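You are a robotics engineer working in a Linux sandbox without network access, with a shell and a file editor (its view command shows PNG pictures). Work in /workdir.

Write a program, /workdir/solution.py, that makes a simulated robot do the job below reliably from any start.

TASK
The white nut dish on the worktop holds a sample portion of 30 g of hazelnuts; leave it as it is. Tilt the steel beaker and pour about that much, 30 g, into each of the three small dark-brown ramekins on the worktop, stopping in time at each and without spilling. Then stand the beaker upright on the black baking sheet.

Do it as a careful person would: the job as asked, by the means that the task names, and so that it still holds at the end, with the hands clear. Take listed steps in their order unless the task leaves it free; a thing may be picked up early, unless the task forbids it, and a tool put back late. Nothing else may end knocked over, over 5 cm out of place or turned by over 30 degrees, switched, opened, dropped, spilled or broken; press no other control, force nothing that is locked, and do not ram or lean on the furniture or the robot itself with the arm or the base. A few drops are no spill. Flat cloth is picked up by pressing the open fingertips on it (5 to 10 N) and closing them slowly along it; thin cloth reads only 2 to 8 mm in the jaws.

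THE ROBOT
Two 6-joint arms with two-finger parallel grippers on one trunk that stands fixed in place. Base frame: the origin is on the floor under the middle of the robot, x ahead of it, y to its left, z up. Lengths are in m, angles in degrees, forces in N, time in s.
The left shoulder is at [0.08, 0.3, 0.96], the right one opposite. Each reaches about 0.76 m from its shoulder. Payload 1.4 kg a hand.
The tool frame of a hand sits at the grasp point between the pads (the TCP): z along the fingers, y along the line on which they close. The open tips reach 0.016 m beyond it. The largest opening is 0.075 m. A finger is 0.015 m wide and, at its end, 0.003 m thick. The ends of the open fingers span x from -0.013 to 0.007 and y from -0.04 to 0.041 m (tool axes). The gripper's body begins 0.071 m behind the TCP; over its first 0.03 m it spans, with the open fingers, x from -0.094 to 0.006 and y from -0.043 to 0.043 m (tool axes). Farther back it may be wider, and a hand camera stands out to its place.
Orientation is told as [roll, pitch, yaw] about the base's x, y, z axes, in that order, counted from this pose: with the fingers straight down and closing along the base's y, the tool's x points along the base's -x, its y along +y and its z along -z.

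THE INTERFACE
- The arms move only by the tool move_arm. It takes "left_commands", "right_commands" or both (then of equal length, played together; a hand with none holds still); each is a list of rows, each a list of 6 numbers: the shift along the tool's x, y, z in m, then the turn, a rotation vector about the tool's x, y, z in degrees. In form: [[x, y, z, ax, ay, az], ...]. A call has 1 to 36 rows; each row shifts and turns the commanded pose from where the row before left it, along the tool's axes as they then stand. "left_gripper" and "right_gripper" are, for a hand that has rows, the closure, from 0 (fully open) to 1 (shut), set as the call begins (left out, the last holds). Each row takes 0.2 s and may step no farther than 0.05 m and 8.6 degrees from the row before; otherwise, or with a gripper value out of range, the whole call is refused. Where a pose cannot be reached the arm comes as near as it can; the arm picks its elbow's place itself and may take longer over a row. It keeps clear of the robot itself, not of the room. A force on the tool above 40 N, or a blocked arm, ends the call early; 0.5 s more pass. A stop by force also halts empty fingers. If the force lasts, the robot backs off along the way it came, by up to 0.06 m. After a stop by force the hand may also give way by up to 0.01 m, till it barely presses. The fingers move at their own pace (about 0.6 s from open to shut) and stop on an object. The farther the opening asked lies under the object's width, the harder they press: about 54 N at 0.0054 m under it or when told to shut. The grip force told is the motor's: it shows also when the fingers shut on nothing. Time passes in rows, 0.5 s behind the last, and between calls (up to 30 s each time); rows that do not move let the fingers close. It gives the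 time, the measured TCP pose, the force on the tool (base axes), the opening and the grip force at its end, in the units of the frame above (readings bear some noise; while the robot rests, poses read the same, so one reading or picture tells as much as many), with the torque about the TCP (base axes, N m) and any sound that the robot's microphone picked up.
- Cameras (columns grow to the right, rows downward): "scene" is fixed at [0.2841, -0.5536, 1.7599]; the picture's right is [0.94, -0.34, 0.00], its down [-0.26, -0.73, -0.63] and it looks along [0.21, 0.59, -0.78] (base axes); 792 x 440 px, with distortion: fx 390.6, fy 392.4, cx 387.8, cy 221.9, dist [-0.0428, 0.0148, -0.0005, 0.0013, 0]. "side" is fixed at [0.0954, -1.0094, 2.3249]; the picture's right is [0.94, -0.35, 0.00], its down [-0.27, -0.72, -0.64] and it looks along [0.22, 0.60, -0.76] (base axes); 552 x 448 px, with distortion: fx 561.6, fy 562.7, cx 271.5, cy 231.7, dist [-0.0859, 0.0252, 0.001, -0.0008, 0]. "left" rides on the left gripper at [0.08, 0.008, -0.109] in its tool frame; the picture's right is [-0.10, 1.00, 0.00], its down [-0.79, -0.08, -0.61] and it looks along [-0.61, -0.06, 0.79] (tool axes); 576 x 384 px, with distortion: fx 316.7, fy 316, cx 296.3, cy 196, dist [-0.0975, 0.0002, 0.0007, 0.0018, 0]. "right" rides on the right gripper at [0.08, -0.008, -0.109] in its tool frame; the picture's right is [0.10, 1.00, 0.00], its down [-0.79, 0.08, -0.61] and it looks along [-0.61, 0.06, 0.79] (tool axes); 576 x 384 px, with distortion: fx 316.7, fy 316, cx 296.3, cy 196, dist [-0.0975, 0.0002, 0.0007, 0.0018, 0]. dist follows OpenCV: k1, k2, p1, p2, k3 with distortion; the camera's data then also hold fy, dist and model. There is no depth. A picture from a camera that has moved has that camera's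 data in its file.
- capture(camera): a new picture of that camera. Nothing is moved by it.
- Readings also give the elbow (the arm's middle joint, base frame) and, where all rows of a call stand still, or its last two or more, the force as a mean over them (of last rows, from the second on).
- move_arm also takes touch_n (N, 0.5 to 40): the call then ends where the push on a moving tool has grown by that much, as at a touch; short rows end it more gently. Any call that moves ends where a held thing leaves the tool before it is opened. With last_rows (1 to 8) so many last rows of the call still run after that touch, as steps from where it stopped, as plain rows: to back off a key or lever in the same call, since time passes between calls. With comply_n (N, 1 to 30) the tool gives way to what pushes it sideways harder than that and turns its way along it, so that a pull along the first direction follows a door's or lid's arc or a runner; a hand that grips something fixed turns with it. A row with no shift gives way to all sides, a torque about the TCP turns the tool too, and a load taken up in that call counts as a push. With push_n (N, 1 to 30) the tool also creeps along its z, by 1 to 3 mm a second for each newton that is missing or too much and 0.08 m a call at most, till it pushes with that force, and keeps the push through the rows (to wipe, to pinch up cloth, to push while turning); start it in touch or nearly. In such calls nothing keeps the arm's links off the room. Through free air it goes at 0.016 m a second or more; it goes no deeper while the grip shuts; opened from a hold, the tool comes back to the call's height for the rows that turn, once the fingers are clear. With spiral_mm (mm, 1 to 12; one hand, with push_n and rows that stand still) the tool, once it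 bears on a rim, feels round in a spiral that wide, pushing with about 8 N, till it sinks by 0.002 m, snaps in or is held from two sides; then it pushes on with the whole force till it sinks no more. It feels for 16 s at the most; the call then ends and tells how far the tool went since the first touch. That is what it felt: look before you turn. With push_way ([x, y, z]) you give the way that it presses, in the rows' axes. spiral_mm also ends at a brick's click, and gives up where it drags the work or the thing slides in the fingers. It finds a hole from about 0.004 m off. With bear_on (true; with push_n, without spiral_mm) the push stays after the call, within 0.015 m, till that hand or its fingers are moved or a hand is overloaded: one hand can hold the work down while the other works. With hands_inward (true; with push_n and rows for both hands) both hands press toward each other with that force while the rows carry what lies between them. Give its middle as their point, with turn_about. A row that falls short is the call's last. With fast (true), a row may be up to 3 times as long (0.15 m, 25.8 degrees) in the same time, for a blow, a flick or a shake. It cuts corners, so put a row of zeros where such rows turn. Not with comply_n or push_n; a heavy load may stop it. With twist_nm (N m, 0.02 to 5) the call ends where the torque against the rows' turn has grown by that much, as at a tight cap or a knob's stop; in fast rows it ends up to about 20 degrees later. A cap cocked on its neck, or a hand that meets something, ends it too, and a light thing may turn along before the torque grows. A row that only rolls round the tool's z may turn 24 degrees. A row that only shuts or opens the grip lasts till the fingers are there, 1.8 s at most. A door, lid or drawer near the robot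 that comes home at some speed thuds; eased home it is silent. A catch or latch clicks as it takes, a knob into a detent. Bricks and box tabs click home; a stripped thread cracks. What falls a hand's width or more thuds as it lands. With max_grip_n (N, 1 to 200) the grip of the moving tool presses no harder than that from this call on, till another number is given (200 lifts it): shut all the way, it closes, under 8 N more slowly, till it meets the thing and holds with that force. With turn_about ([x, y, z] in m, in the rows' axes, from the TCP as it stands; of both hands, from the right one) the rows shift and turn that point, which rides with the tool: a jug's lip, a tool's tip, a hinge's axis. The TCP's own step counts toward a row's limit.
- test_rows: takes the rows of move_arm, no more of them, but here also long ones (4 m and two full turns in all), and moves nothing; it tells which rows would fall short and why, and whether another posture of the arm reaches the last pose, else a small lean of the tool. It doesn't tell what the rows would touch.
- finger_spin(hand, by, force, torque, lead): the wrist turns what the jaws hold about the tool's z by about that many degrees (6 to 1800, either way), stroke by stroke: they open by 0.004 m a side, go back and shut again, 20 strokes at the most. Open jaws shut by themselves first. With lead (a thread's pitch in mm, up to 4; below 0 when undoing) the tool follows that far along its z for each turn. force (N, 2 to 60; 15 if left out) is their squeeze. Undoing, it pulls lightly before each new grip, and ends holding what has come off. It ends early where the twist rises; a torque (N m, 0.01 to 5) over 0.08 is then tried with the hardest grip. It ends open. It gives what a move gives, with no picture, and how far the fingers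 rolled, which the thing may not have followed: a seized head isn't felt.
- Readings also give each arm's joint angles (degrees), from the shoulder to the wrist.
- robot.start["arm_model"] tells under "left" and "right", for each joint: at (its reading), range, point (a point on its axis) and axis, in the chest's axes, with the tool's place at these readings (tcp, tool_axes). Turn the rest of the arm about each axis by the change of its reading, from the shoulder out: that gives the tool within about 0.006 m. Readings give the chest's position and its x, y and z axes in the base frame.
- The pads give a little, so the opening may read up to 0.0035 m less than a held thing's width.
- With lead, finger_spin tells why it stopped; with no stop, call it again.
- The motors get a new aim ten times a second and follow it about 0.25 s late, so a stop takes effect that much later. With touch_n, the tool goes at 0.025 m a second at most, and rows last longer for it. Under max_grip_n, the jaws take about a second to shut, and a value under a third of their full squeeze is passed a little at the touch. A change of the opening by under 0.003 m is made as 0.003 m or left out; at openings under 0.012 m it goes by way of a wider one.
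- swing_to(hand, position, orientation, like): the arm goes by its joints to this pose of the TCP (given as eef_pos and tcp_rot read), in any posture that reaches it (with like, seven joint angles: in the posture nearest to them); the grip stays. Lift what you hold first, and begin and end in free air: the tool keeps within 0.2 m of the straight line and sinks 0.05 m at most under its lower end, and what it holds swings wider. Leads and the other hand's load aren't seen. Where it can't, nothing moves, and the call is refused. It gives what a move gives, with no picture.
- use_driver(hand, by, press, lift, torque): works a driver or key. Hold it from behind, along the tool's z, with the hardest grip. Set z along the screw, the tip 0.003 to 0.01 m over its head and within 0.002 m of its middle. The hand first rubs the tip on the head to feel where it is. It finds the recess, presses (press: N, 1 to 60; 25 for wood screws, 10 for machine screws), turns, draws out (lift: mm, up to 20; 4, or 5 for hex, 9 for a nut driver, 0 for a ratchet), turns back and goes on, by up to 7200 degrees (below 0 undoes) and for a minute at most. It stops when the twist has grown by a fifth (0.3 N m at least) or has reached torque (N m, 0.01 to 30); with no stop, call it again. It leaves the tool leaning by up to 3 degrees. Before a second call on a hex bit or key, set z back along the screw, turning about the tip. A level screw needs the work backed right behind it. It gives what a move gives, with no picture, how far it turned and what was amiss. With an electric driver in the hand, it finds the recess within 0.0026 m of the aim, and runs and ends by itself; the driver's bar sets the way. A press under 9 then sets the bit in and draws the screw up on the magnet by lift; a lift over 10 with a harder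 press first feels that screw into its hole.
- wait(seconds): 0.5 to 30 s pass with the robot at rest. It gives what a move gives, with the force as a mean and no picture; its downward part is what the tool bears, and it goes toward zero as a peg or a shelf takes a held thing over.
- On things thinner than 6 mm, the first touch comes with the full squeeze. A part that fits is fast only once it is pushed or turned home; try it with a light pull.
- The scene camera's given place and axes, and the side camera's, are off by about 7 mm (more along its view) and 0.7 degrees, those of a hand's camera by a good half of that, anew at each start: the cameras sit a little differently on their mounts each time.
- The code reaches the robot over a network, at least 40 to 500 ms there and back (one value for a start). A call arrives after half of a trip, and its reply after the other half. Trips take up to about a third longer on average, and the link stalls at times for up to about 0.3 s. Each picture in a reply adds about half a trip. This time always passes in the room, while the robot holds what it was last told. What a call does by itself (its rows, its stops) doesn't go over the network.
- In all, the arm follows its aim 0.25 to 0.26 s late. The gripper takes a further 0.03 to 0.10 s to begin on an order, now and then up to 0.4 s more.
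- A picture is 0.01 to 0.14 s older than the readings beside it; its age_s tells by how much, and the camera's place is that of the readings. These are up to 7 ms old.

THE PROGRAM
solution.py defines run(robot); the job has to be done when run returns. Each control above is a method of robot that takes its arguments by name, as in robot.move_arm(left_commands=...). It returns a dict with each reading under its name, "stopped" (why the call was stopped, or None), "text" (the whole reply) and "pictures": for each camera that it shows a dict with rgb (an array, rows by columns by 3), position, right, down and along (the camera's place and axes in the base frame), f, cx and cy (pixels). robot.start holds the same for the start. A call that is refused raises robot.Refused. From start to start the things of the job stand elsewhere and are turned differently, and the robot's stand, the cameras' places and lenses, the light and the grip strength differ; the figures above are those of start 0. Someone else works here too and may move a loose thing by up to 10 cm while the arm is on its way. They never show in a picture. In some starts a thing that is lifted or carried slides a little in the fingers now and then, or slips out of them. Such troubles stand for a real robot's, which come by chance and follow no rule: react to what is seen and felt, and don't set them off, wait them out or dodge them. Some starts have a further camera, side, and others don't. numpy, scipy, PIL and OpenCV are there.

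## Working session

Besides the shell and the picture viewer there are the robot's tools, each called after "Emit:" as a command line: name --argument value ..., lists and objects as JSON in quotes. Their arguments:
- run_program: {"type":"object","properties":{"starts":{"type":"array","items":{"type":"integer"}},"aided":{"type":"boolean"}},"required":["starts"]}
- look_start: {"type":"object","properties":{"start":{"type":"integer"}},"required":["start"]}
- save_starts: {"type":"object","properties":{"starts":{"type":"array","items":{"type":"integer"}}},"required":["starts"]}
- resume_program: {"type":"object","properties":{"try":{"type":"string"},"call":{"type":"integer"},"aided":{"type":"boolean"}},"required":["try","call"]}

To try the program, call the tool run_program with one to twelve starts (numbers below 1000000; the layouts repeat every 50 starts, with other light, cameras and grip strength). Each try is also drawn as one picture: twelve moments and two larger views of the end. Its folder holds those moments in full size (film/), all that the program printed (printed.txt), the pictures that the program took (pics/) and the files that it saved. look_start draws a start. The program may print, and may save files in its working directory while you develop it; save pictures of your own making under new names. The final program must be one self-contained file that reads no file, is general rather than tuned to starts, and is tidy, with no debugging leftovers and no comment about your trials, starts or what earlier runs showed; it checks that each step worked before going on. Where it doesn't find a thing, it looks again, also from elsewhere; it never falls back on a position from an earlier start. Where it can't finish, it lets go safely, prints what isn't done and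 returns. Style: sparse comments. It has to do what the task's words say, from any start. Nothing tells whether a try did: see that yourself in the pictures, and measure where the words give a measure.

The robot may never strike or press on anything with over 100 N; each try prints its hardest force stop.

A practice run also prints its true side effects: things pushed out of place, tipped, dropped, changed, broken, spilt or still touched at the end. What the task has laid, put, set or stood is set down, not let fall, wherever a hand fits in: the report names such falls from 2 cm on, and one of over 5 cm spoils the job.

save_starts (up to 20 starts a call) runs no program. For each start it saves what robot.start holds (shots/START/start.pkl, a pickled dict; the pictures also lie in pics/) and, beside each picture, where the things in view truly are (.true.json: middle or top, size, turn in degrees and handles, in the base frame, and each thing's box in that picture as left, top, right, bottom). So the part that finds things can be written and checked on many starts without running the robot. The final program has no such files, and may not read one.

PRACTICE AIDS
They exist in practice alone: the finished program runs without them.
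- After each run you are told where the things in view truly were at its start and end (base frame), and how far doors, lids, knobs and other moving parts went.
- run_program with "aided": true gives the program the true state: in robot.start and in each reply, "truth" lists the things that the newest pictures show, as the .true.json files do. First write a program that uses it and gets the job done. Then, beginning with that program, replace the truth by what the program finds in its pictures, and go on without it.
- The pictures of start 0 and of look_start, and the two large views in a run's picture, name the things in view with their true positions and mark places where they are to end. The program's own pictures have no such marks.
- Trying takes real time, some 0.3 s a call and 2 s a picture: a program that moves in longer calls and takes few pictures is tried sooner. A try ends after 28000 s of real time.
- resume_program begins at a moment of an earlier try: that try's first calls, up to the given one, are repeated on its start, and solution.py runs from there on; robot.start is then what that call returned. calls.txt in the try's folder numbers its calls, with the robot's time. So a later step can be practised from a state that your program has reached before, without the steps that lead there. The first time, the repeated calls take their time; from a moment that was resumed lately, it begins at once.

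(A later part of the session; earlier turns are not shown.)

```bash
cd /workdir; cat src/f_job.py
```

```text
FIRST_TILT, LAST_TILT = 83.0, 125.0
OVERVIEWS = (('right', 0.52, -0.2), ('left', 0.48, 0.2), ('right', 0.45, -0.36), ('left', 0.64, 0.16), ('right', 0.66, -0.3))


class Doser:
    """Chooses the tilt of each shake from what the shakes before it have given."""

    def __init__(self):
        self.hand = self.grip = None
        self.tilt, self.reached, self.running = FIRST_TILT, FIRST_TILT, False

    def begin(self, hand):
        """A new grip starts from less tilt, more so in the other hand: each has its own errors."""
        if hand is not self.hand:
            self.reached -= 5
        if hand.grip is not self.grip:
            self.tilt, self.running = max(self.reached + hand.grip.lost_tilt - 4, FIRST_TILT), False
        self.hand, self.grip = hand, hand.grip

    def learn(self, grams, dose):
        """More tilt while nothing comes; less after a dose, as nuts that have begun to run come more easily."""
        self.reached = max(self.reached, self.tilt - self.grip.lost_tilt)
        self.running |= dose >= 3
        if dose >= 3:
            self.tilt -= dose * np.interp(grams, (8, 20), (0, 0.28))
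        elif dose < 2:
            self.tilt += np.interp(grams, (3, 12, 22) if self.running else (16, 20, 26), (2, 1.5, 0.8))


class Job:
    """Keeps the places of the things as the fixed cameras have them; shift leads to the working hand's places."""

    def __init__(self, robot):
        self.robot = robot
        self.left, self.right = self.hands = Hand(robot, 'left'), Hand(robot, 'right')
        self.ramekins = self.beaker = self.sheet = None
        self.shift, self.confirmed = np.zeros(2), False
        self.grams, self.too_far, self.hand_overs, self.on_sheet = np.zeros(3), set(), 0, False
        self.doser, self.least_overhang = Doser(), 0.003

    @property
    def holder(self):
        return next((hand for hand in self.hands if hand.grip), None)

    @property
    def unfilled(self):
        return [k for k in range(3) if self.grams[k] < ENOUGH - 1]

    @property
    def obstacles(self):
        return self.ramekins + self.shift, Sheet(self.sheet.middle + self.shift, self.sheet.yaw)

    def look_around(self, beaker_within=np.inf):
        pictures = [Picture(self.robot.capture(camera=name)['pictures'][name])
                    for name in ('scene', 'side') if name in self.robot.start['pictures']]
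        views = list(OVERVIEWS)
        while True:
            ramekins, beaker, sheet = survey(pictures)
            self.sheet = sheet or self.sheet
            if beaker is not None and (self.beaker is None or not self.holder and distance(beaker, self.beaker) < beaker_within):
                self.beaker = beaker
            if self.ramekins is None and len(ramekins) >= 3:
                self.ramekins = np.array(ramekins[:3])
            elif self.ramekins is not None and ramekins:
                moves = np.minimum(distance(self.ramekins[:, None], np.array(ramekins)), 0.125)
                for old, new in zip(*linear_sum_assignment(moves)):
                    if moves[old, new] < 0.125:
                        self.ramekins[old] = ramekins[new]
            if self.ramekins is not None and self.beaker is not None and self.sheet:
                return
            if not views:
                raise Hopeless('the beaker, the three ramekins and the sheet were not all found')
            name, x, y = views.pop(0)
            hand = getattr(self, name)
            pictures.append(hand.look_down(np.array([x, y, TOP]), 0.44))
            hand.park()

    def sighted(self, seen, known):
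        if distance(seen, known + self.shift) > (0.09 if self.confirmed else 0.04):
            raise Trouble('something has been moved')
        self.shift, self.confirmed = seen[:2] - known, False

    def rim_of(self, hand, k):
        return at_height(self.ramekins[k] + self.shift, TOP + RAMEKIN_HEIGHT + hand.rise)

    def reaches(self, hand, k):
        return hand is self.left or (k not in self.too_far and can_fill(hand.hand, self.rim_of(hand, k)))

    @property
    def wanted(self):
        return self.right if all(self.reaches(self.right, k) for k in self.unfilled) else self.left

    def put(self, hand, spot, heading, **options):
        self.beaker = spot[:2] - self.shift
        mouth = hand.put(spot, heading, **options)
        self.beaker = mouth[:2] - self.shift
        return mouth

    def stand_back(self, hand):
        hand.park()
        self.look_around(beaker_within=0.06)

    def take(self):
        """Picks the beaker up with the hand that needs it, or with the other where that one gets at it better.

        A beaker that is too far off for a firm grip is drawn nearer instead."""
        def awkwardness(hand):
            grip, _, room = choose_grip(hand.hand, at_height(self.beaker + self.shift, TOP + BEAKER_HEIGHT), *self.obstacles)
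            return (max(grip.stretch, 0.3) + 30 * max(AMPLE_ROOM - room, 0) + 0.15 * hand.misses
                    - (0.07 + 0.35 * self.hand_overs) * (hand is self.wanted))

        hand = min(self.hands, key=awkwardness)
        mouth = hand.see_beaker(self.beaker + self.shift)
        self.sighted(mouth, self.beaker)
        grip, heading, _ = choose_grip(hand.hand, mouth, *self.obstacles, min(DEEP_STRETCH + 0.1 * hand.misses, 0))
        hand.misses += 1
        mouth = hand.grasp(mouth, heading, grip)
        hand.misses = 0
        if hand.grip.stretch > FIRM_STRETCH:
            spot = nearer_spot(mouth, heading, *self.obstacles)
            hand.draw(mouth, spot, heading)
            self.beaker = spot[:2] - self.shift
            return self.stand_back(hand)
        hand.lift(mouth, heading)
        if not hand.holds_well():
            self.put(hand, mouth, heading, hover=0.03)
            self.stand_back(hand)

    def hand_over(self, hand, taker):
        height = TOP + BEAKER_HEIGHT + hand.rise
        place = relay_spot(hand.hand, hand.grip, taker.hand, height, *self.obstacles)
        if place is None:
            spot = at_height(self.beaker + self.shift, height)
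            place = spot, approach(hand.hand, hand.grip, spot, *self.obstacles)[0]
        self.hand_overs += 1
        self.least_overhang -= 0.002 * (hand is taker)
        self.put(hand, *place)
        self.stand_back(hand)

    def fit_to_pour(self, hand, slack=1.0):
        trusted = hand.grip is self.doser.grip or hand.grip.stretch < DEEP_STRETCH + 0.08
        return hand.holds_well(slack) and hand.grip.overhang > self.least_overhang - 0.008 * trusted

    def fill(self, hand, k):
        """Shakes nuts in, a few at a time, till there is a portion or the grip needs renewing."""
        rim = hand.see_ramekin(self.rim_of(hand, k))
        self.sighted(rim.place, self.ramekins[k])
        if hand is self.right and not can_fill(hand.hand, rim.place):
            self.too_far.add(k)
            return
        self.grams[k] = max(self.grams[k] - 1, hand.portion(rim))
        self.doser.begin(hand)
        self.hand_overs, chosen_at = 0, -np.inf
        while self.grams[k] < ENOUGH and self.fit_to_pour(hand):
            tilt = self.doser.tilt
            if tilt > chosen_at + 10:
                (stance, room), chosen_at = pouring_stance(hand.hand, hand.grip, rim.place, tilt), tilt
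            if tilt > LAST_TILT or room < -6:
                raise Hopeless('no more nuts come out of the beaker')
            hand.shake(rim.place, stance, tilt, rim.place + np.c_[self.ramekins - self.ramekins[k], np.zeros(3)])
            rim = hand.see_ramekin(rim.place, arrived=True)
            self.sighted(rim.place, self.ramekins[k])
            before = self.grams[k]
            self.grams[k] = max(before - 1, hand.portion(rim))
            self.doser.learn(self.grams[k], self.grams[k] - before)
        hand.tip_back()

    def finish(self, hand):
        sheet = hand.see_sheet(self.sheet.middle + self.shift)
        if sheet is None:
            raise Trouble('the baking sheet is not where it was seen')
        self.sheet = Sheet(sheet.middle - self.shift, sheet.yaw)
        place = sheet_spot(hand.hand, hand.grip, sheet, TOP + BEAKER_HEIGHT + hand.rise, self.obstacles[0])
        if place is None:
            raise Trouble('the baking sheet is out of reach')
        mouth = self.put(hand, *place)
        self.on_sheet = (hand.see_sheet(sheet.middle) or sheet).gap(mouth) < -BEAKER_FOOT
        hand.park()

    def step(self):
        hand = self.holder
        if hand is None:
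            return self.take()
        near = [k for k in self.unfilled if self.reaches(hand, k)]
        proven = hand.grip is self.doser.grip
        if near and self.fit_to_pour(hand, 0.6 if proven else 1):
            fullness = self.grams if proven else -self.grams  # the first dose of a new grip may be a large one
            self.fill(hand, max(near, key=lambda k: (fullness[k], distance(self.ramekins[k], arm_base(hand.hand)))))
        elif not self.unfilled and hand is self.right:
            self.finish(hand)
        else:
            self.hand_over(hand, self.wanted)

    def recover(self):
        for hand in self.hands:
            if not hand.parked:
                hand.recover()
        self.look_around()
        self.confirmed = True

    def do(self):
        for hand in self.hands:
            hand.go(PARKED + 15 * hand.aside)
            hand.parked = True
        self.look_around()
        action, progress, idle = self.step, 0.0, 0
        while not self.on_sheet:
            try:
                action()
                action = self.step
            except Trouble as trouble:
                print(f'Looking again: {trouble}.')
                action, idle = self.recover, idle + 2
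            progress, idle = (self.grams.sum(), 0) if self.grams.sum() > progress + 4 else (progress, idle + 1)
            if idle > 30:
                raise Hopeless('the job makes no headway')

    def give_up(self):
        """Stands the beaker on the sheet, or else anywhere free, and takes the hands away."""
        for action in (lambda hand: hand.parked or hand.recover(),
                       lambda hand: hand.grip and hand is self.right and self.finish(hand),
                       lambda hand: hand.grip and self.hand_over(hand, hand), Hand.park):
            for hand in self.hands:
                try:
                    action(hand)
                except (Trouble, self.robot.Refused) as trouble:
                    print(f'While letting go: {trouble}.')


def run(robot):
    job = Job(robot)
    try:
        job.do()
    except (Trouble, Hopeless, robot.Refused) as trouble:
        print(f'Giving up: {trouble}.')
        job.give_up()
    print('Estimated portions:', ', '.join(f'{grams:.0f} g' for grams in job.grams))
    if job.unfilled:
        print(f'Not done: {len(job.unfilled)} of the ramekins lack their portion.')
    if not job.on_sheet:
        print('Not done: the beaker is not known to stand on the baking sheet.')
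```

```bash
cd /workdir; cat src/a_kin.py src/b_arm.py src/c_pic.py src/d_disc.py src/d_side.py src/d_heap.py
```

```text
"""Pours a 30 g portion of hazelnuts into each of three ramekins and stands the beaker on the sheet."""
import base64
import itertools

import cv2
import numpy as np
from scipy.optimize import least_squares, linear_sum_assignment
from scipy.spatial.transform import Rotation

TOP = 0.92
BEAKER_HEIGHT, BEAKER_FOOT, BEAKER_MOUTH = 0.125, 0.028, 0.036
RAMEKIN_HEIGHT, RAMEKIN_RADIUS = 0.041, 0.044
SHEET_SIZE, SHEET_HEIGHT = (0.24, 0.18), 0.018
WORK_AREA, NEAREST = np.array([0.62, 0.0, TOP]), 0.33
PORTION = 30.0
ENOUGH = PORTION - 1

SIDE = {'left': 1.0, 'right': -1.0}
UP = np.array([0.0, 0.0, 1.0])
FINGERS_DOWN = np.diag([-1.0, 1.0, -1.0])
LIMITS = np.array([[-140, 140], [-85, 115], [16, 170], [-84, 84], [-84, 84], [-116.5, 116.5]])
UPPER_ARM, FOREARM, WRIST_TO_TCP = 0.264, np.array([0.245, 0.0, 0.06]), np.array([0.044, 0.0, 0.1663])
LEAST_BEND = 20.0
STIFFNESS = np.array([80.0, 80, 80, 10, 10, 10])
FRICTION = np.array([0.3, 0.7, 0.45, 0.5, 0.4, 0.3])
PARKED, READY = np.array([0.0, -40, 129, 58, 0, 0]), np.array([0.0, -25, 100, 45, 0, 0])


class Trouble(Exception):
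    """A step has failed, and may work after a new look."""


class Hopeless(Exception):
    """The job cannot be finished."""


# Kinematics. A posture q holds the six joint angles in degrees; a pose is (position, axes).

def turn(axis, degrees):
    angle = np.radians(degrees)
    i, j = (axis + 1) % 3, (axis + 2) % 3
    m = np.zeros(np.shape(angle) + (3, 3))
    m[..., axis, axis] = 1
    m[..., i, i] = m[..., j, j] = np.cos(angle)
    m[..., j, i], m[..., i, j] = np.sin(angle), -np.sin(angle)
    return m


def unit(v):
    return np.asarray(v, float) / np.linalg.norm(v, axis=-1, keepdims=True)


def distance(a, b):
    return np.linalg.norm(np.asarray(a)[..., :2] - np.asarray(b)[..., :2], axis=-1)


def at_height(xy, z):
    return np.array([xy[0], xy[1], z])


def beaker_radius(depth):
    return BEAKER_MOUTH - (BEAKER_MOUTH - BEAKER_FOOT) * depth / BEAKER_HEIGHT


def arm_base(hand):
    return np.array([0.06, 0.3 * SIDE[hand], 0.96])


def bearing(hand, place):
    away = np.asarray(place)[:2] - arm_base(hand)[:2]
    return np.degrees(np.arctan2(away[1], away[0]))


def forward(hand, q):
    """The tool's pose and points along the forearm and wrist."""
    q = np.asarray(q, float)
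    axes = turn(2, q[..., 0]) @ turn(1, q[..., 1])
    elbow = arm_base(hand) + turn(2, q[..., 0]) @ [0.02, 0, 0] + axes @ [0, 0, UPPER_ARM]
    axes = axes @ turn(1, q[..., 2] - 90)
    links = [elbow + axes @ (FOREARM * [share, 1, 1]) for share in (0.5, 0.75, 1)]
    axes = axes @ turn(1, q[..., 3] - 90)
    wrist = links[-1] + axes @ [0, 0, -0.074]
    links.append(wrist + axes @ [0.05, 0, 0])
    axes = axes @ turn(0, q[..., 4]) @ turn(2, q[..., 5]) @ FINGERS_DOWN
    return wrist + axes @ WRIST_TO_TCP, axes, np.stack(links, -2)


def inverse(hand, position, axes):
    """The posture for a pose, or the nearest one that leaves the elbow bent: a stretched arm misreads forces."""
    wrist = position - axes @ WRIST_TO_TCP - arm_base(hand)
    q1 = np.degrees(np.arctan2(wrist[1], wrist[0]))
    m = turn(2, -q1) @ axes
    pitch = np.degrees(np.arctan2(-m[0, 2], -m[2, 2]))
    m = turn(1, -pitch) @ m
    q5, q6 = np.degrees([np.arcsin(np.clip(m[1, 2], -1, 1)), np.arctan2(-m[0, 1], -m[0, 0])])
    out = np.hypot(wrist[0], wrist[1]) - 0.02 + 0.074 * np.sin(np.radians(pitch))
    up = wrist[2] + 0.074 * np.cos(np.radians(pitch))
    fore = np.linalg.norm(FOREARM)
    cosine = (out ** 2 + up ** 2 - UPPER_ARM ** 2 - fore ** 2) / (2 * UPPER_ARM * fore)
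    bend = np.arccos(np.clip(cosine, -1, np.cos(np.radians(LEAST_BEND))))
    q2 = np.degrees(np.arctan2(out, up) - np.arctan2(fore * np.sin(bend), UPPER_ARM + fore * np.cos(bend)))
    q3 = np.degrees(bend + np.arctan2(FOREARM[2], FOREARM[0]))
    return np.array([q1, q2, q3, (pitch - q2 - q3) % 360 - 180, q5, q6])


def joint_room(postures):
    """Degrees left to the nearest limit; negative for a pose out of reach."""
    q = np.atleast_2d(postures)
    return min((q - LIMITS[:, 0] - [0, 0, 19, 0, 0, 0]).min(), (LIMITS[:, 1] - q).min())


def shortfall(hand, position, axes):
    """How far a pose lies beyond the arm's reach; 1 where a joint's limit is in the way."""
    q = inverse(hand, position, axes)
    if np.any((q < LIMITS[:, 0]) | (q > LIMITS[:, 1])):
        return 1.0
    return round(float(np.linalg.norm(forward(hand, q)[0] - position)), 4)


def hand_axes(heading, pitch, roll=0.0):
    return turn(2, heading) @ turn(1, pitch - 90) @ turn(2, roll) @ FINGERS_DOWN


def camera_mount(hand):
    """The hand camera's place in the tool frame, and its right, down and along axes as rows."""
    s = SIDE[hand]
    u, _, v = np.linalg.svd([[-0.10 * s, 1, 0], [-0.79, -0.08 * s, -0.61], [-0.61, -0.06 * s, 0.79]])
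    return np.array([0.08, 0.008 * s, -0.109]), u @ v


def droop(hand, q, load):
    """How far each joint gives under a load (kg) at the tool."""
    height = forward(hand, np.vstack([q, q + 0.01 * np.eye(6)]))[0][:, 2]
    return np.degrees(-9.81 * load * (height[1:] - height[0]) / np.radians(0.01) / STIFFNESS)


class Arm:
    """Moves one arm through postures, allowing for its droop and friction."""

    def __init__(self, robot, hand):
        self.robot, self.hand = robot, hand
        self.load, self.adrift = 0.0, False
        self.take(robot.start)
        self.restart()

    def take(self, reply):
        s, angles = SIDE[self.hand], reply[self.hand + '_joint angles']
        self.measured = np.array([-s * angles[0], angles[1], angles[3], angles[4], s * (angles[5] - 90), s * angles[6]])
        self.opening = reply[self.hand + '_opening']

    def restart(self):
        self.q, self.lead, self.trim = self.measured.copy(), np.zeros(6), np.zeros(6)
        self.command = forward(self.hand, self.q - droop(self.hand, self.q, self.load))[:2]

    def anchor(self):
        """Makes the robot's commanded pose the one kept here again."""
        position, axes = self.command
        angles = Rotation.from_matrix(axes @ FINGERS_DOWN).as_euler('xyz', degrees=True)
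        self.take(self.robot.swing_to(hand=self.hand, position=position.tolist(), orientation=angles.tolist()))
        self.adrift = False

    @property
    def pose(self):
        return forward(self.hand, self.measured)[:2]

    def rows(self, postures, fast):
        rows = []
        for q in postures:
            self.lead = np.clip(self.lead + 3 * (q - self.q), -FRICTION, FRICTION)
            self.q = np.array(q, float)
            aim = q - droop(self.hand, q, self.load) + self.lead + self.trim
            position, axes, _ = forward(self.hand, np.clip(aim, LIMITS[:, 0] - 1, LIMITS[:, 1] + 1))
            shift = self.command[1].T @ (position - self.command[0])
            spin = Rotation.from_matrix(self.command[1].T @ axes).as_rotvec(degrees=True)
            parts = int(max(np.linalg.norm(shift) / 0.0499, np.linalg.norm(spin) / 8.59) / (3 if fast else 1)) + 1
            for k in range(parts):
                done = Rotation.from_rotvec(spin * k / parts, degrees=True).as_matrix()
                rows.append([float(v) for v in np.r_[done.T @ shift, spin] / parts])
            self.command = position, axes
        return rows

    def follow(self, postures, closure=None, fast=False, **options):
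        rows = self.rows(postures, fast)
        for first in range(0, len(rows), 36):
            order = {self.hand + '_commands': rows[first:first + 36], 'fast': fast, **options}
            if closure is not None:
                order[self.hand + '_gripper'] = closure
            reply = self.robot.move_arm(**order)
            self.take(reply)
            if reply['stopped']:
                self.restart()
                self.adrift = True
                raise Trouble(f'the {self.hand} arm was stopped: {reply["stopped"]}')
            self.adrift |= 'out of reach' in reply['text']

    def steps(self, start, end, stride=0.042, angle=7.5):
        """Postures along the straight way in joint space, one for each row."""
        for count in itertools.count(1):
            path = np.linspace(start, end, count + 1)
            positions, axes, _ = forward(self.hand, path)
            spins = Rotation.from_matrix(np.swapaxes(axes[:-1], 1, 2) @ axes[1:]).magnitude()
            if np.linalg.norm(np.diff(positions, axis=0), axis=1).max() < stride and np.degrees(spins.max()) < angle:
                return list(path[1:])

    def way(self, *postures, **pace):
        stops = [self.q, *postures]
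        return [q for start, end in zip(stops, stops[1:]) for q in self.steps(start, end, **pace)]

    def go(self, *postures, closure=None, **pace):
        self.follow(self.way(*postures, **pace), closure)

    def miss(self):
        return forward(self.hand, self.q)[0] - self.pose[0]

    def settle(self, within=0.002, tries=3):
        for _ in range(tries):
            if np.linalg.norm(self.miss()) < within:
                return
            error = self.q - self.measured
            stuck = np.abs(error) > 0.12
            self.trim += np.where(stuck, np.where(error * self.lead > 0, 0.9, 0.3) * error, 0)
            self.lead = np.where(stuck, FRICTION * np.sign(error), self.lead)
            self.follow([self.q])

    def weigh(self, trust=1.0):
        """Corrects the load from how far the wrist hangs below its posture."""
        per_kg = droop(self.hand, self.q, 1.0)
        self.load = float(np.clip(self.load + trust * (self.measured - self.q)[3] / per_kg[3], 0.05, 0.5))

    def picture(self):
        return Picture(self.robot.capture(camera=self.hand)['pictures'][self.hand])


# Seeing.

class Picture:
    def __init__(self, data):
        self.rgb = np.asarray(data['rgb'], np.float32)
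        self.eye = np.array(data['position'], float)
        self.axes = np.array([data['right'], data['down'], data['along']], float)
        self.focal = np.array([data['f'], data.get('fy', data['f'])])
        self.middle = np.array([data['cx'], data['cy']])
        self.dist = data.get('dist', [0] * 5)

    def project(self, points):
        seen = (np.asarray(points) - self.eye) @ self.axes.T
        depth = np.maximum(seen[..., 2], 1e-3)
        x, y = seen[..., 0] / depth, seen[..., 1] / depth
        k1, k2, p1, p2, k3 = self.dist
        r2 = x * x + y * y
        gain = 1 + r2 * (k1 + r2 * (k2 + r2 * k3))
        bent = np.stack([x * gain + 2 * p1 * x * y + p2 * (r2 + 2 * x * x),
                         y * gain + p1 * (r2 + 2 * y * y) + 2 * p2 * x * y], -1)
        return np.where(r2[..., None] < 2.2, bent * self.focal + self.middle, -1e3)

    def sample(self, points, image=None):
        """Colours at a 2-D array of points; NaN outside the picture."""
        pixels = self.project(points).astype(np.float32)
        return cv2.remap(self.rgb if image is None else image, pixels, None, cv2.INTER_LINEAR,
                         borderValue=(np.nan,) * 3)


def grid(xs, ys, z):
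    x, y = np.meshgrid(xs, ys, indexing='ij')
    return np.stack([x, y, np.full_like(x, z)], -1)


def worktop_colour(picture, place, span=0.15):
    offsets = np.linspace(-span, span, 60)
    colours = picture.sample(grid(place[0] + offsets, place[1] + offsets, TOP)).reshape(-1, 3)
    colours = colours[np.isfinite(colours[:, 0])]
    if len(colours) < 50:
        return np.median(picture.rgb, (0, 1))
    return np.median(colours[colours[:, 1] > 0.5 * np.percentile(colours[:, 1], 80)], 0)


def tones(picture, place):
    """An image of three layers: dark-or-brown (0 to 1), and darkness and redness against the worktop."""
    ratio = np.log((picture.rgb / worktop_colour(picture, place) + 0.05) / 1.05).astype(np.float32)
    dark, red = -ratio.mean(-1), cv2.GaussianBlur(ratio[..., 0] - ratio[..., 1:].mean(-1), (0, 0), 0.7)
    return np.dstack([np.tanh(np.maximum(dark - 0.15, 0) + np.maximum(red, 0) / 0.4), dark, red])


def disc_scores(layer, radius):
    """For each cell, how fully the layer falls off at this radius (in cells) around it."""
    pad = int(radius) + 6
    padded = np.pad(layer, pad, constant_values=np.nan)

    def ring(distance, angle):
        i, j = pad + int(round(distance * np.cos(angle))), pad + int(round(distance * np.sin(angle)))
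        return padded[i:i + layer.shape[0], j:j + layer.shape[1]]

    return np.mean([np.nan_to_num(ring(radius - 1.7, a) - np.minimum(ring(radius + 1, a), ring(radius + 2, a)))
                    for a in np.arange(36) * np.pi / 18], 0)


class Rim:
    """A level rim as one picture shows it: an ellipse in the plane where it was sought."""
    ANGLES = np.arange(72) * np.pi / 36
    WAYS = np.stack([np.cos(ANGLES), np.sin(ANGLES), 0 * ANGLES], 1)
    TERMS = np.stack([ANGLES * 0 + 1, np.cos(ANGLES), np.sin(ANGLES), np.cos(2 * ANGLES), np.sin(2 * ANGLES)], 1)

    def __init__(self, picture, layers, middle, size, radius):
        self.picture, self.middle = picture, np.array(middle, float)
        self.shape = np.array([size, 0, 0, 0, 0])
        for spread in (0.07, 0.015):
            self.fit(layers, spread * size)
        ray = self.middle - picture.eye
        heading = 2 * np.arctan2(ray[1], ray[0])
        across = self.shape[0] - self.shape[3] * np.cos(heading) - self.shape[4] * np.sin(heading)
        self.place = picture.eye + ray * radius / across

    def fit(self, layers, spread):
        radii = self.shape[0] * np.arange(0.6, 1.4, 0.005)
        seen = self.picture.sample(self.middle + radii[:, None] * self.WAYS[:, None], layers)
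        fall = np.nan_to_num(np.roll(seen, 4, 1) - np.roll(seen, -4, 1))
        edge = np.clip(fall[..., 0] / 0.4, 0, 1) + 0.5 * np.clip(fall[..., 1] / 0.6 - 0.2, 0, 1)
        edge[:, :4] = edge[:, -4:] = 0

        def cells(shapes):
            return np.clip(np.rint((shapes @ self.TERMS.T - radii[0]) / (radii[1] - radii[0])), 6, 153).astype(int)

        dice, rows = np.random.default_rng(0), np.arange(72)
        for narrowing in (1, 0.5, 0.25):
            shapes = self.shape + dice.normal(size=(6000, 5)) * spread * narrowing * [1, 1, 1, 0.5, 0.5]
            soft = cv2.GaussianBlur(edge, (0, 1), 1 + 3 * narrowing)
            self.shape = shapes[soft[rows, cells(shapes)].sum(1).argmax()]
        window = cells(self.shape)[:, None] + np.arange(-6, 7)
        weights = edge[rows[:, None], window] ** 2 + 1e-6
        found, clear = (weights * radii[window]).sum(1) / weights.sum(1), np.minimum(weights.max(1), 1)
        self.shape = least_squares(lambda s: np.r_[(self.TERMS @ s - found) * clear, 0.3 * s[3:]], self.shape,
                                   loss='cauchy', f_scale=0.0005, x_scale=0.001).x
        self.quality = np.mean((clear > 0.25) & (np.abs(self.TERMS @ self.shape - found) < 0.0012))
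        self.middle[:2] += self.shape[1:3]
        self.shape[1:3] = 0


def find_rim(picture, place, radius, plausible=lambda rim: True, span=0.13):
    """The dark round opening near a place, for a camera whose own place is only roughly known."""
    layers = tones(picture, place)
    offsets = np.arange(-span, span, 0.002)
    cells = grid(place[0] + offsets, place[1] + offsets, place[2])
    layer = picture.sample(cells, layers)[..., 0]
    sizes = radius * np.arange(0.82, 1.27, 0.05)
    scores = np.array([disc_scores(layer, size / 0.002) for size in sizes]) - 2 * distance(cells, place)
    for _ in range(4):
        k, i, j = np.unravel_index(scores.argmax(), scores.shape)
        rim = Rim(picture, layers, cells[i, j], sizes[k], radius)
        if rim.quality > 0.55 and abs(rim.place[2] - place[2]) < 0.06 and plausible(rim):
            return rim
        scores[:, distance(cells, cells[i, j]) < 0.02] = -1
    return None


def outline(eye, mouth, axis):
    """Points on the beaker's two sides and on the near parts of its lip and foot, for any number of poses."""
    mouth, axis = mouth[..., None, :], axis[..., None, :]
    depths, bends = np.linspace(0.004, 0.11, 36)[:, None], np.linspace(-1.1, 1.1, 27)[:, None]
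    ray = eye - mouth - ((eye - mouth) * axis).sum(-1, keepdims=True) * axis
    toward, across, radii = unit(ray), np.cross(axis, unit(ray)), beaker_radius(depths)
    sine = np.minimum(radii / np.linalg.norm(ray, axis=-1, keepdims=True), 1)
    line, half = mouth - depths * axis + radii * sine * toward, radii * np.sqrt(1 - sine ** 2) * across
    arc = np.cos(bends) * toward + np.sin(bends) * across
    return line - half, line + half, mouth + BEAKER_MOUTH * arc, mouth - BEAKER_HEIGHT * axis + BEAKER_FOOT * arc


def fit_beaker(picture, mouth, axis, spread, gripper):
    """The mouth and axis that best explain the beaker's outline, and a score up to 1.

    The spread is how far they may be from those given: three shifts (toward the camera, across, along the axis)
    and two leans (toward, across)."""
    slope = cv2.Sobel(np.log(picture.rgb + 12), cv2.CV_32F, 1, 0)
    fine, coarse = (np.abs(cv2.GaussianBlur(slope, (0, 0), width, sigmaY=1.5)).mean(-1) for width in (0.9, 2.5))
    sides = np.tanh(np.maximum(fine - coarse, 0) / 0.08)  # the edges of highlights are soft
    rise = cv2.Sobel(cv2.blur(np.log(picture.rgb.mean(-1) + 20), (5, 1)), cv2.CV_32F, 0, 1)
    ends = np.tanh(np.abs(cv2.GaussianBlur(rise, (0, 0), 1) - cv2.GaussianBlur(rise, (0, 0), 4)) / 0.2)
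    ends[cv2.dilate(gripper.astype(np.uint8), np.ones((7, 15), np.uint8)) > 0] = 0.3
    across = unit(np.cross(axis, picture.eye - mouth))
    frame = np.array([np.cross(across, axis), across, axis])

    def poses(guesses):
        axes = unit(axis + guesses[..., 3:] @ frame[:2])
        return mouth + guesses[..., :3] @ frame + 0.04 * (axes - axis), axes

    dice, best = np.random.default_rng(0), np.zeros((1, 5))
    for narrowing, blur in ((1, 2.5), (0.4, 1.5), (0.2, 1), (0.1, 0.6), (0.04, 0.6)):
        guesses = (best + dice.normal(size=(6000 // len(best), len(best), 5)) * spread * narrowing).reshape(-1, 5)
        parts = np.stack([np.nan_to_num(picture.sample(points, cv2.GaussianBlur(edges, (0, 0), blur)), nan=0.3).mean(1)
                          for points, edges in zip(outline(picture.eye, *poses(guesses)), (sides, sides, ends, ends))], 1)
        order = np.argsort(0.02 * ((guesses / spread) ** 2).sum(1) - parts @ [1, 1, 0.8, 0.6])
        best = guesses[order[:40]]
    mouth, axis = poses(best[0])
    left, right = outline(picture.eye, mouth, axis)[:2]
    bands = picture.sample(np.linspace(left, right, 9)[2:-2, 3:], ends)
    contrast = np.nan_to_num(np.tanh(picture.sample(np.array([left, right]), fine) / 0.22), nan=0.3).mean()
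    return mouth, axis, (2 * contrast + parts[order[0], 2]) / 3 - np.nan_to_num(bands - 0.15).mean()


def gripper_mask(pictures):
    """The pixels that are dark in all these pictures of a hand camera."""
    return np.max([p.rgb.mean(-1) / np.percentile(p.rgb, 70) for p in pictures], 0) < 0.42


def fingertip_offset(picture, gripper, position, axes):
    """How far along the tool's y the picture shows the open fingertips from where they should be."""
    shifts, ups = np.arange(-0.012, 0.012, 0.00025), np.arange(-0.02, 0.02, 0.0005)
    tips = []
    for side in (-1, 1):
        x, y = np.meshgrid(ups, side * 0.039 + shifts, indexing='ij')
        dark = picture.sample(position + np.stack([x, y, 0 * x + 0.016], -1) @ axes.T, gripper.astype(np.float32)) > 0.5
        rows = np.flatnonzero(dark.any(1))
        if len(rows) < 10 or rows[-1] == len(ups) - 1:
            return 0.0
        tips.append(shifts[np.nonzero(dark[rows[-1] - 5:rows[-1] + 1])[1]].mean())
    return np.mean(tips) if abs(tips[0] - tips[1]) < 0.011 else 0.0


def bowl_view(rim):
    """The ramekin as seen straight on, in units of the worktop's colour."""
    ray = unit(rim.place - rim.picture.eye)
    right = unit(np.cross(ray, UP))
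    u, v = np.meshgrid(np.linspace(-1, 1, 177), np.linspace(-1, 1, 177))
    angles = np.arctan2(-v, u) + np.arctan2(right[1], right[0])
    radii = np.hypot(u, v) * (rim.shape[0] + rim.shape[3] * np.cos(2 * angles) + rim.shape[4] * np.sin(2 * angles))
    points = rim.middle + radii[..., None] * np.stack([np.cos(angles), np.sin(angles), 0 * u], -1)
    return rim.picture.sample(points) / worktop_colour(rim.picture, rim.place)


def grams_in(rim):
    """The grams of nuts in a ramekin, as a small convolutional network counts them."""
    def cells(count):
        return np.meshgrid(*[(np.arange(count) + 0.5) * 2 / count - 1] * 2)

    view = cv2.resize(np.nan_to_num(bowl_view(rim), nan=0.1).astype(np.float32), (64, 64), interpolation=cv2.INTER_AREA)
    x = np.log((view + 0.03) / 0.15) @ [[0.4, 1, 0], [0.4, -1, 0.7], [0.2, 0, -0.7]] * (np.hypot(*cells(64)) < 0.94)[..., None]
    elevation = np.degrees(np.arcsin(unit(rim.picture.eye - rim.place)[2]))
    weights = np.frombuffer(base64.b85decode(''.join(NET_WEIGHTS.split())), np.int8) / 127
    for number, (size, stride, gap, outputs, scale) in enumerate(NET_LAYERS):
        if number == 3:
            x = np.dstack([x, *cells(16), np.full((16, 16), elevation / 10 - 5)])
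        reach = gap * (size - 1) + 1
        x = np.pad(x, [((reach - stride) // 2,) * 2] * 2 + [(0, 0)])
        patches = np.lib.stride_tricks.sliding_window_view(x, (reach, reach), (0, 1))[::stride, ::stride, :, ::gap, ::gap]
        kernel, bias, weights = np.split(weights, [patches[0, 0].size * outputs, (patches[0, 0].size + 1) * outputs])
        y = scale * (patches.reshape(*patches.shape[:2], -1) @ kernel.reshape(-1, outputs) + bias)
        x = np.maximum(y, 0.1 * y)
    return max(float(y.sum()), 0.0)
```

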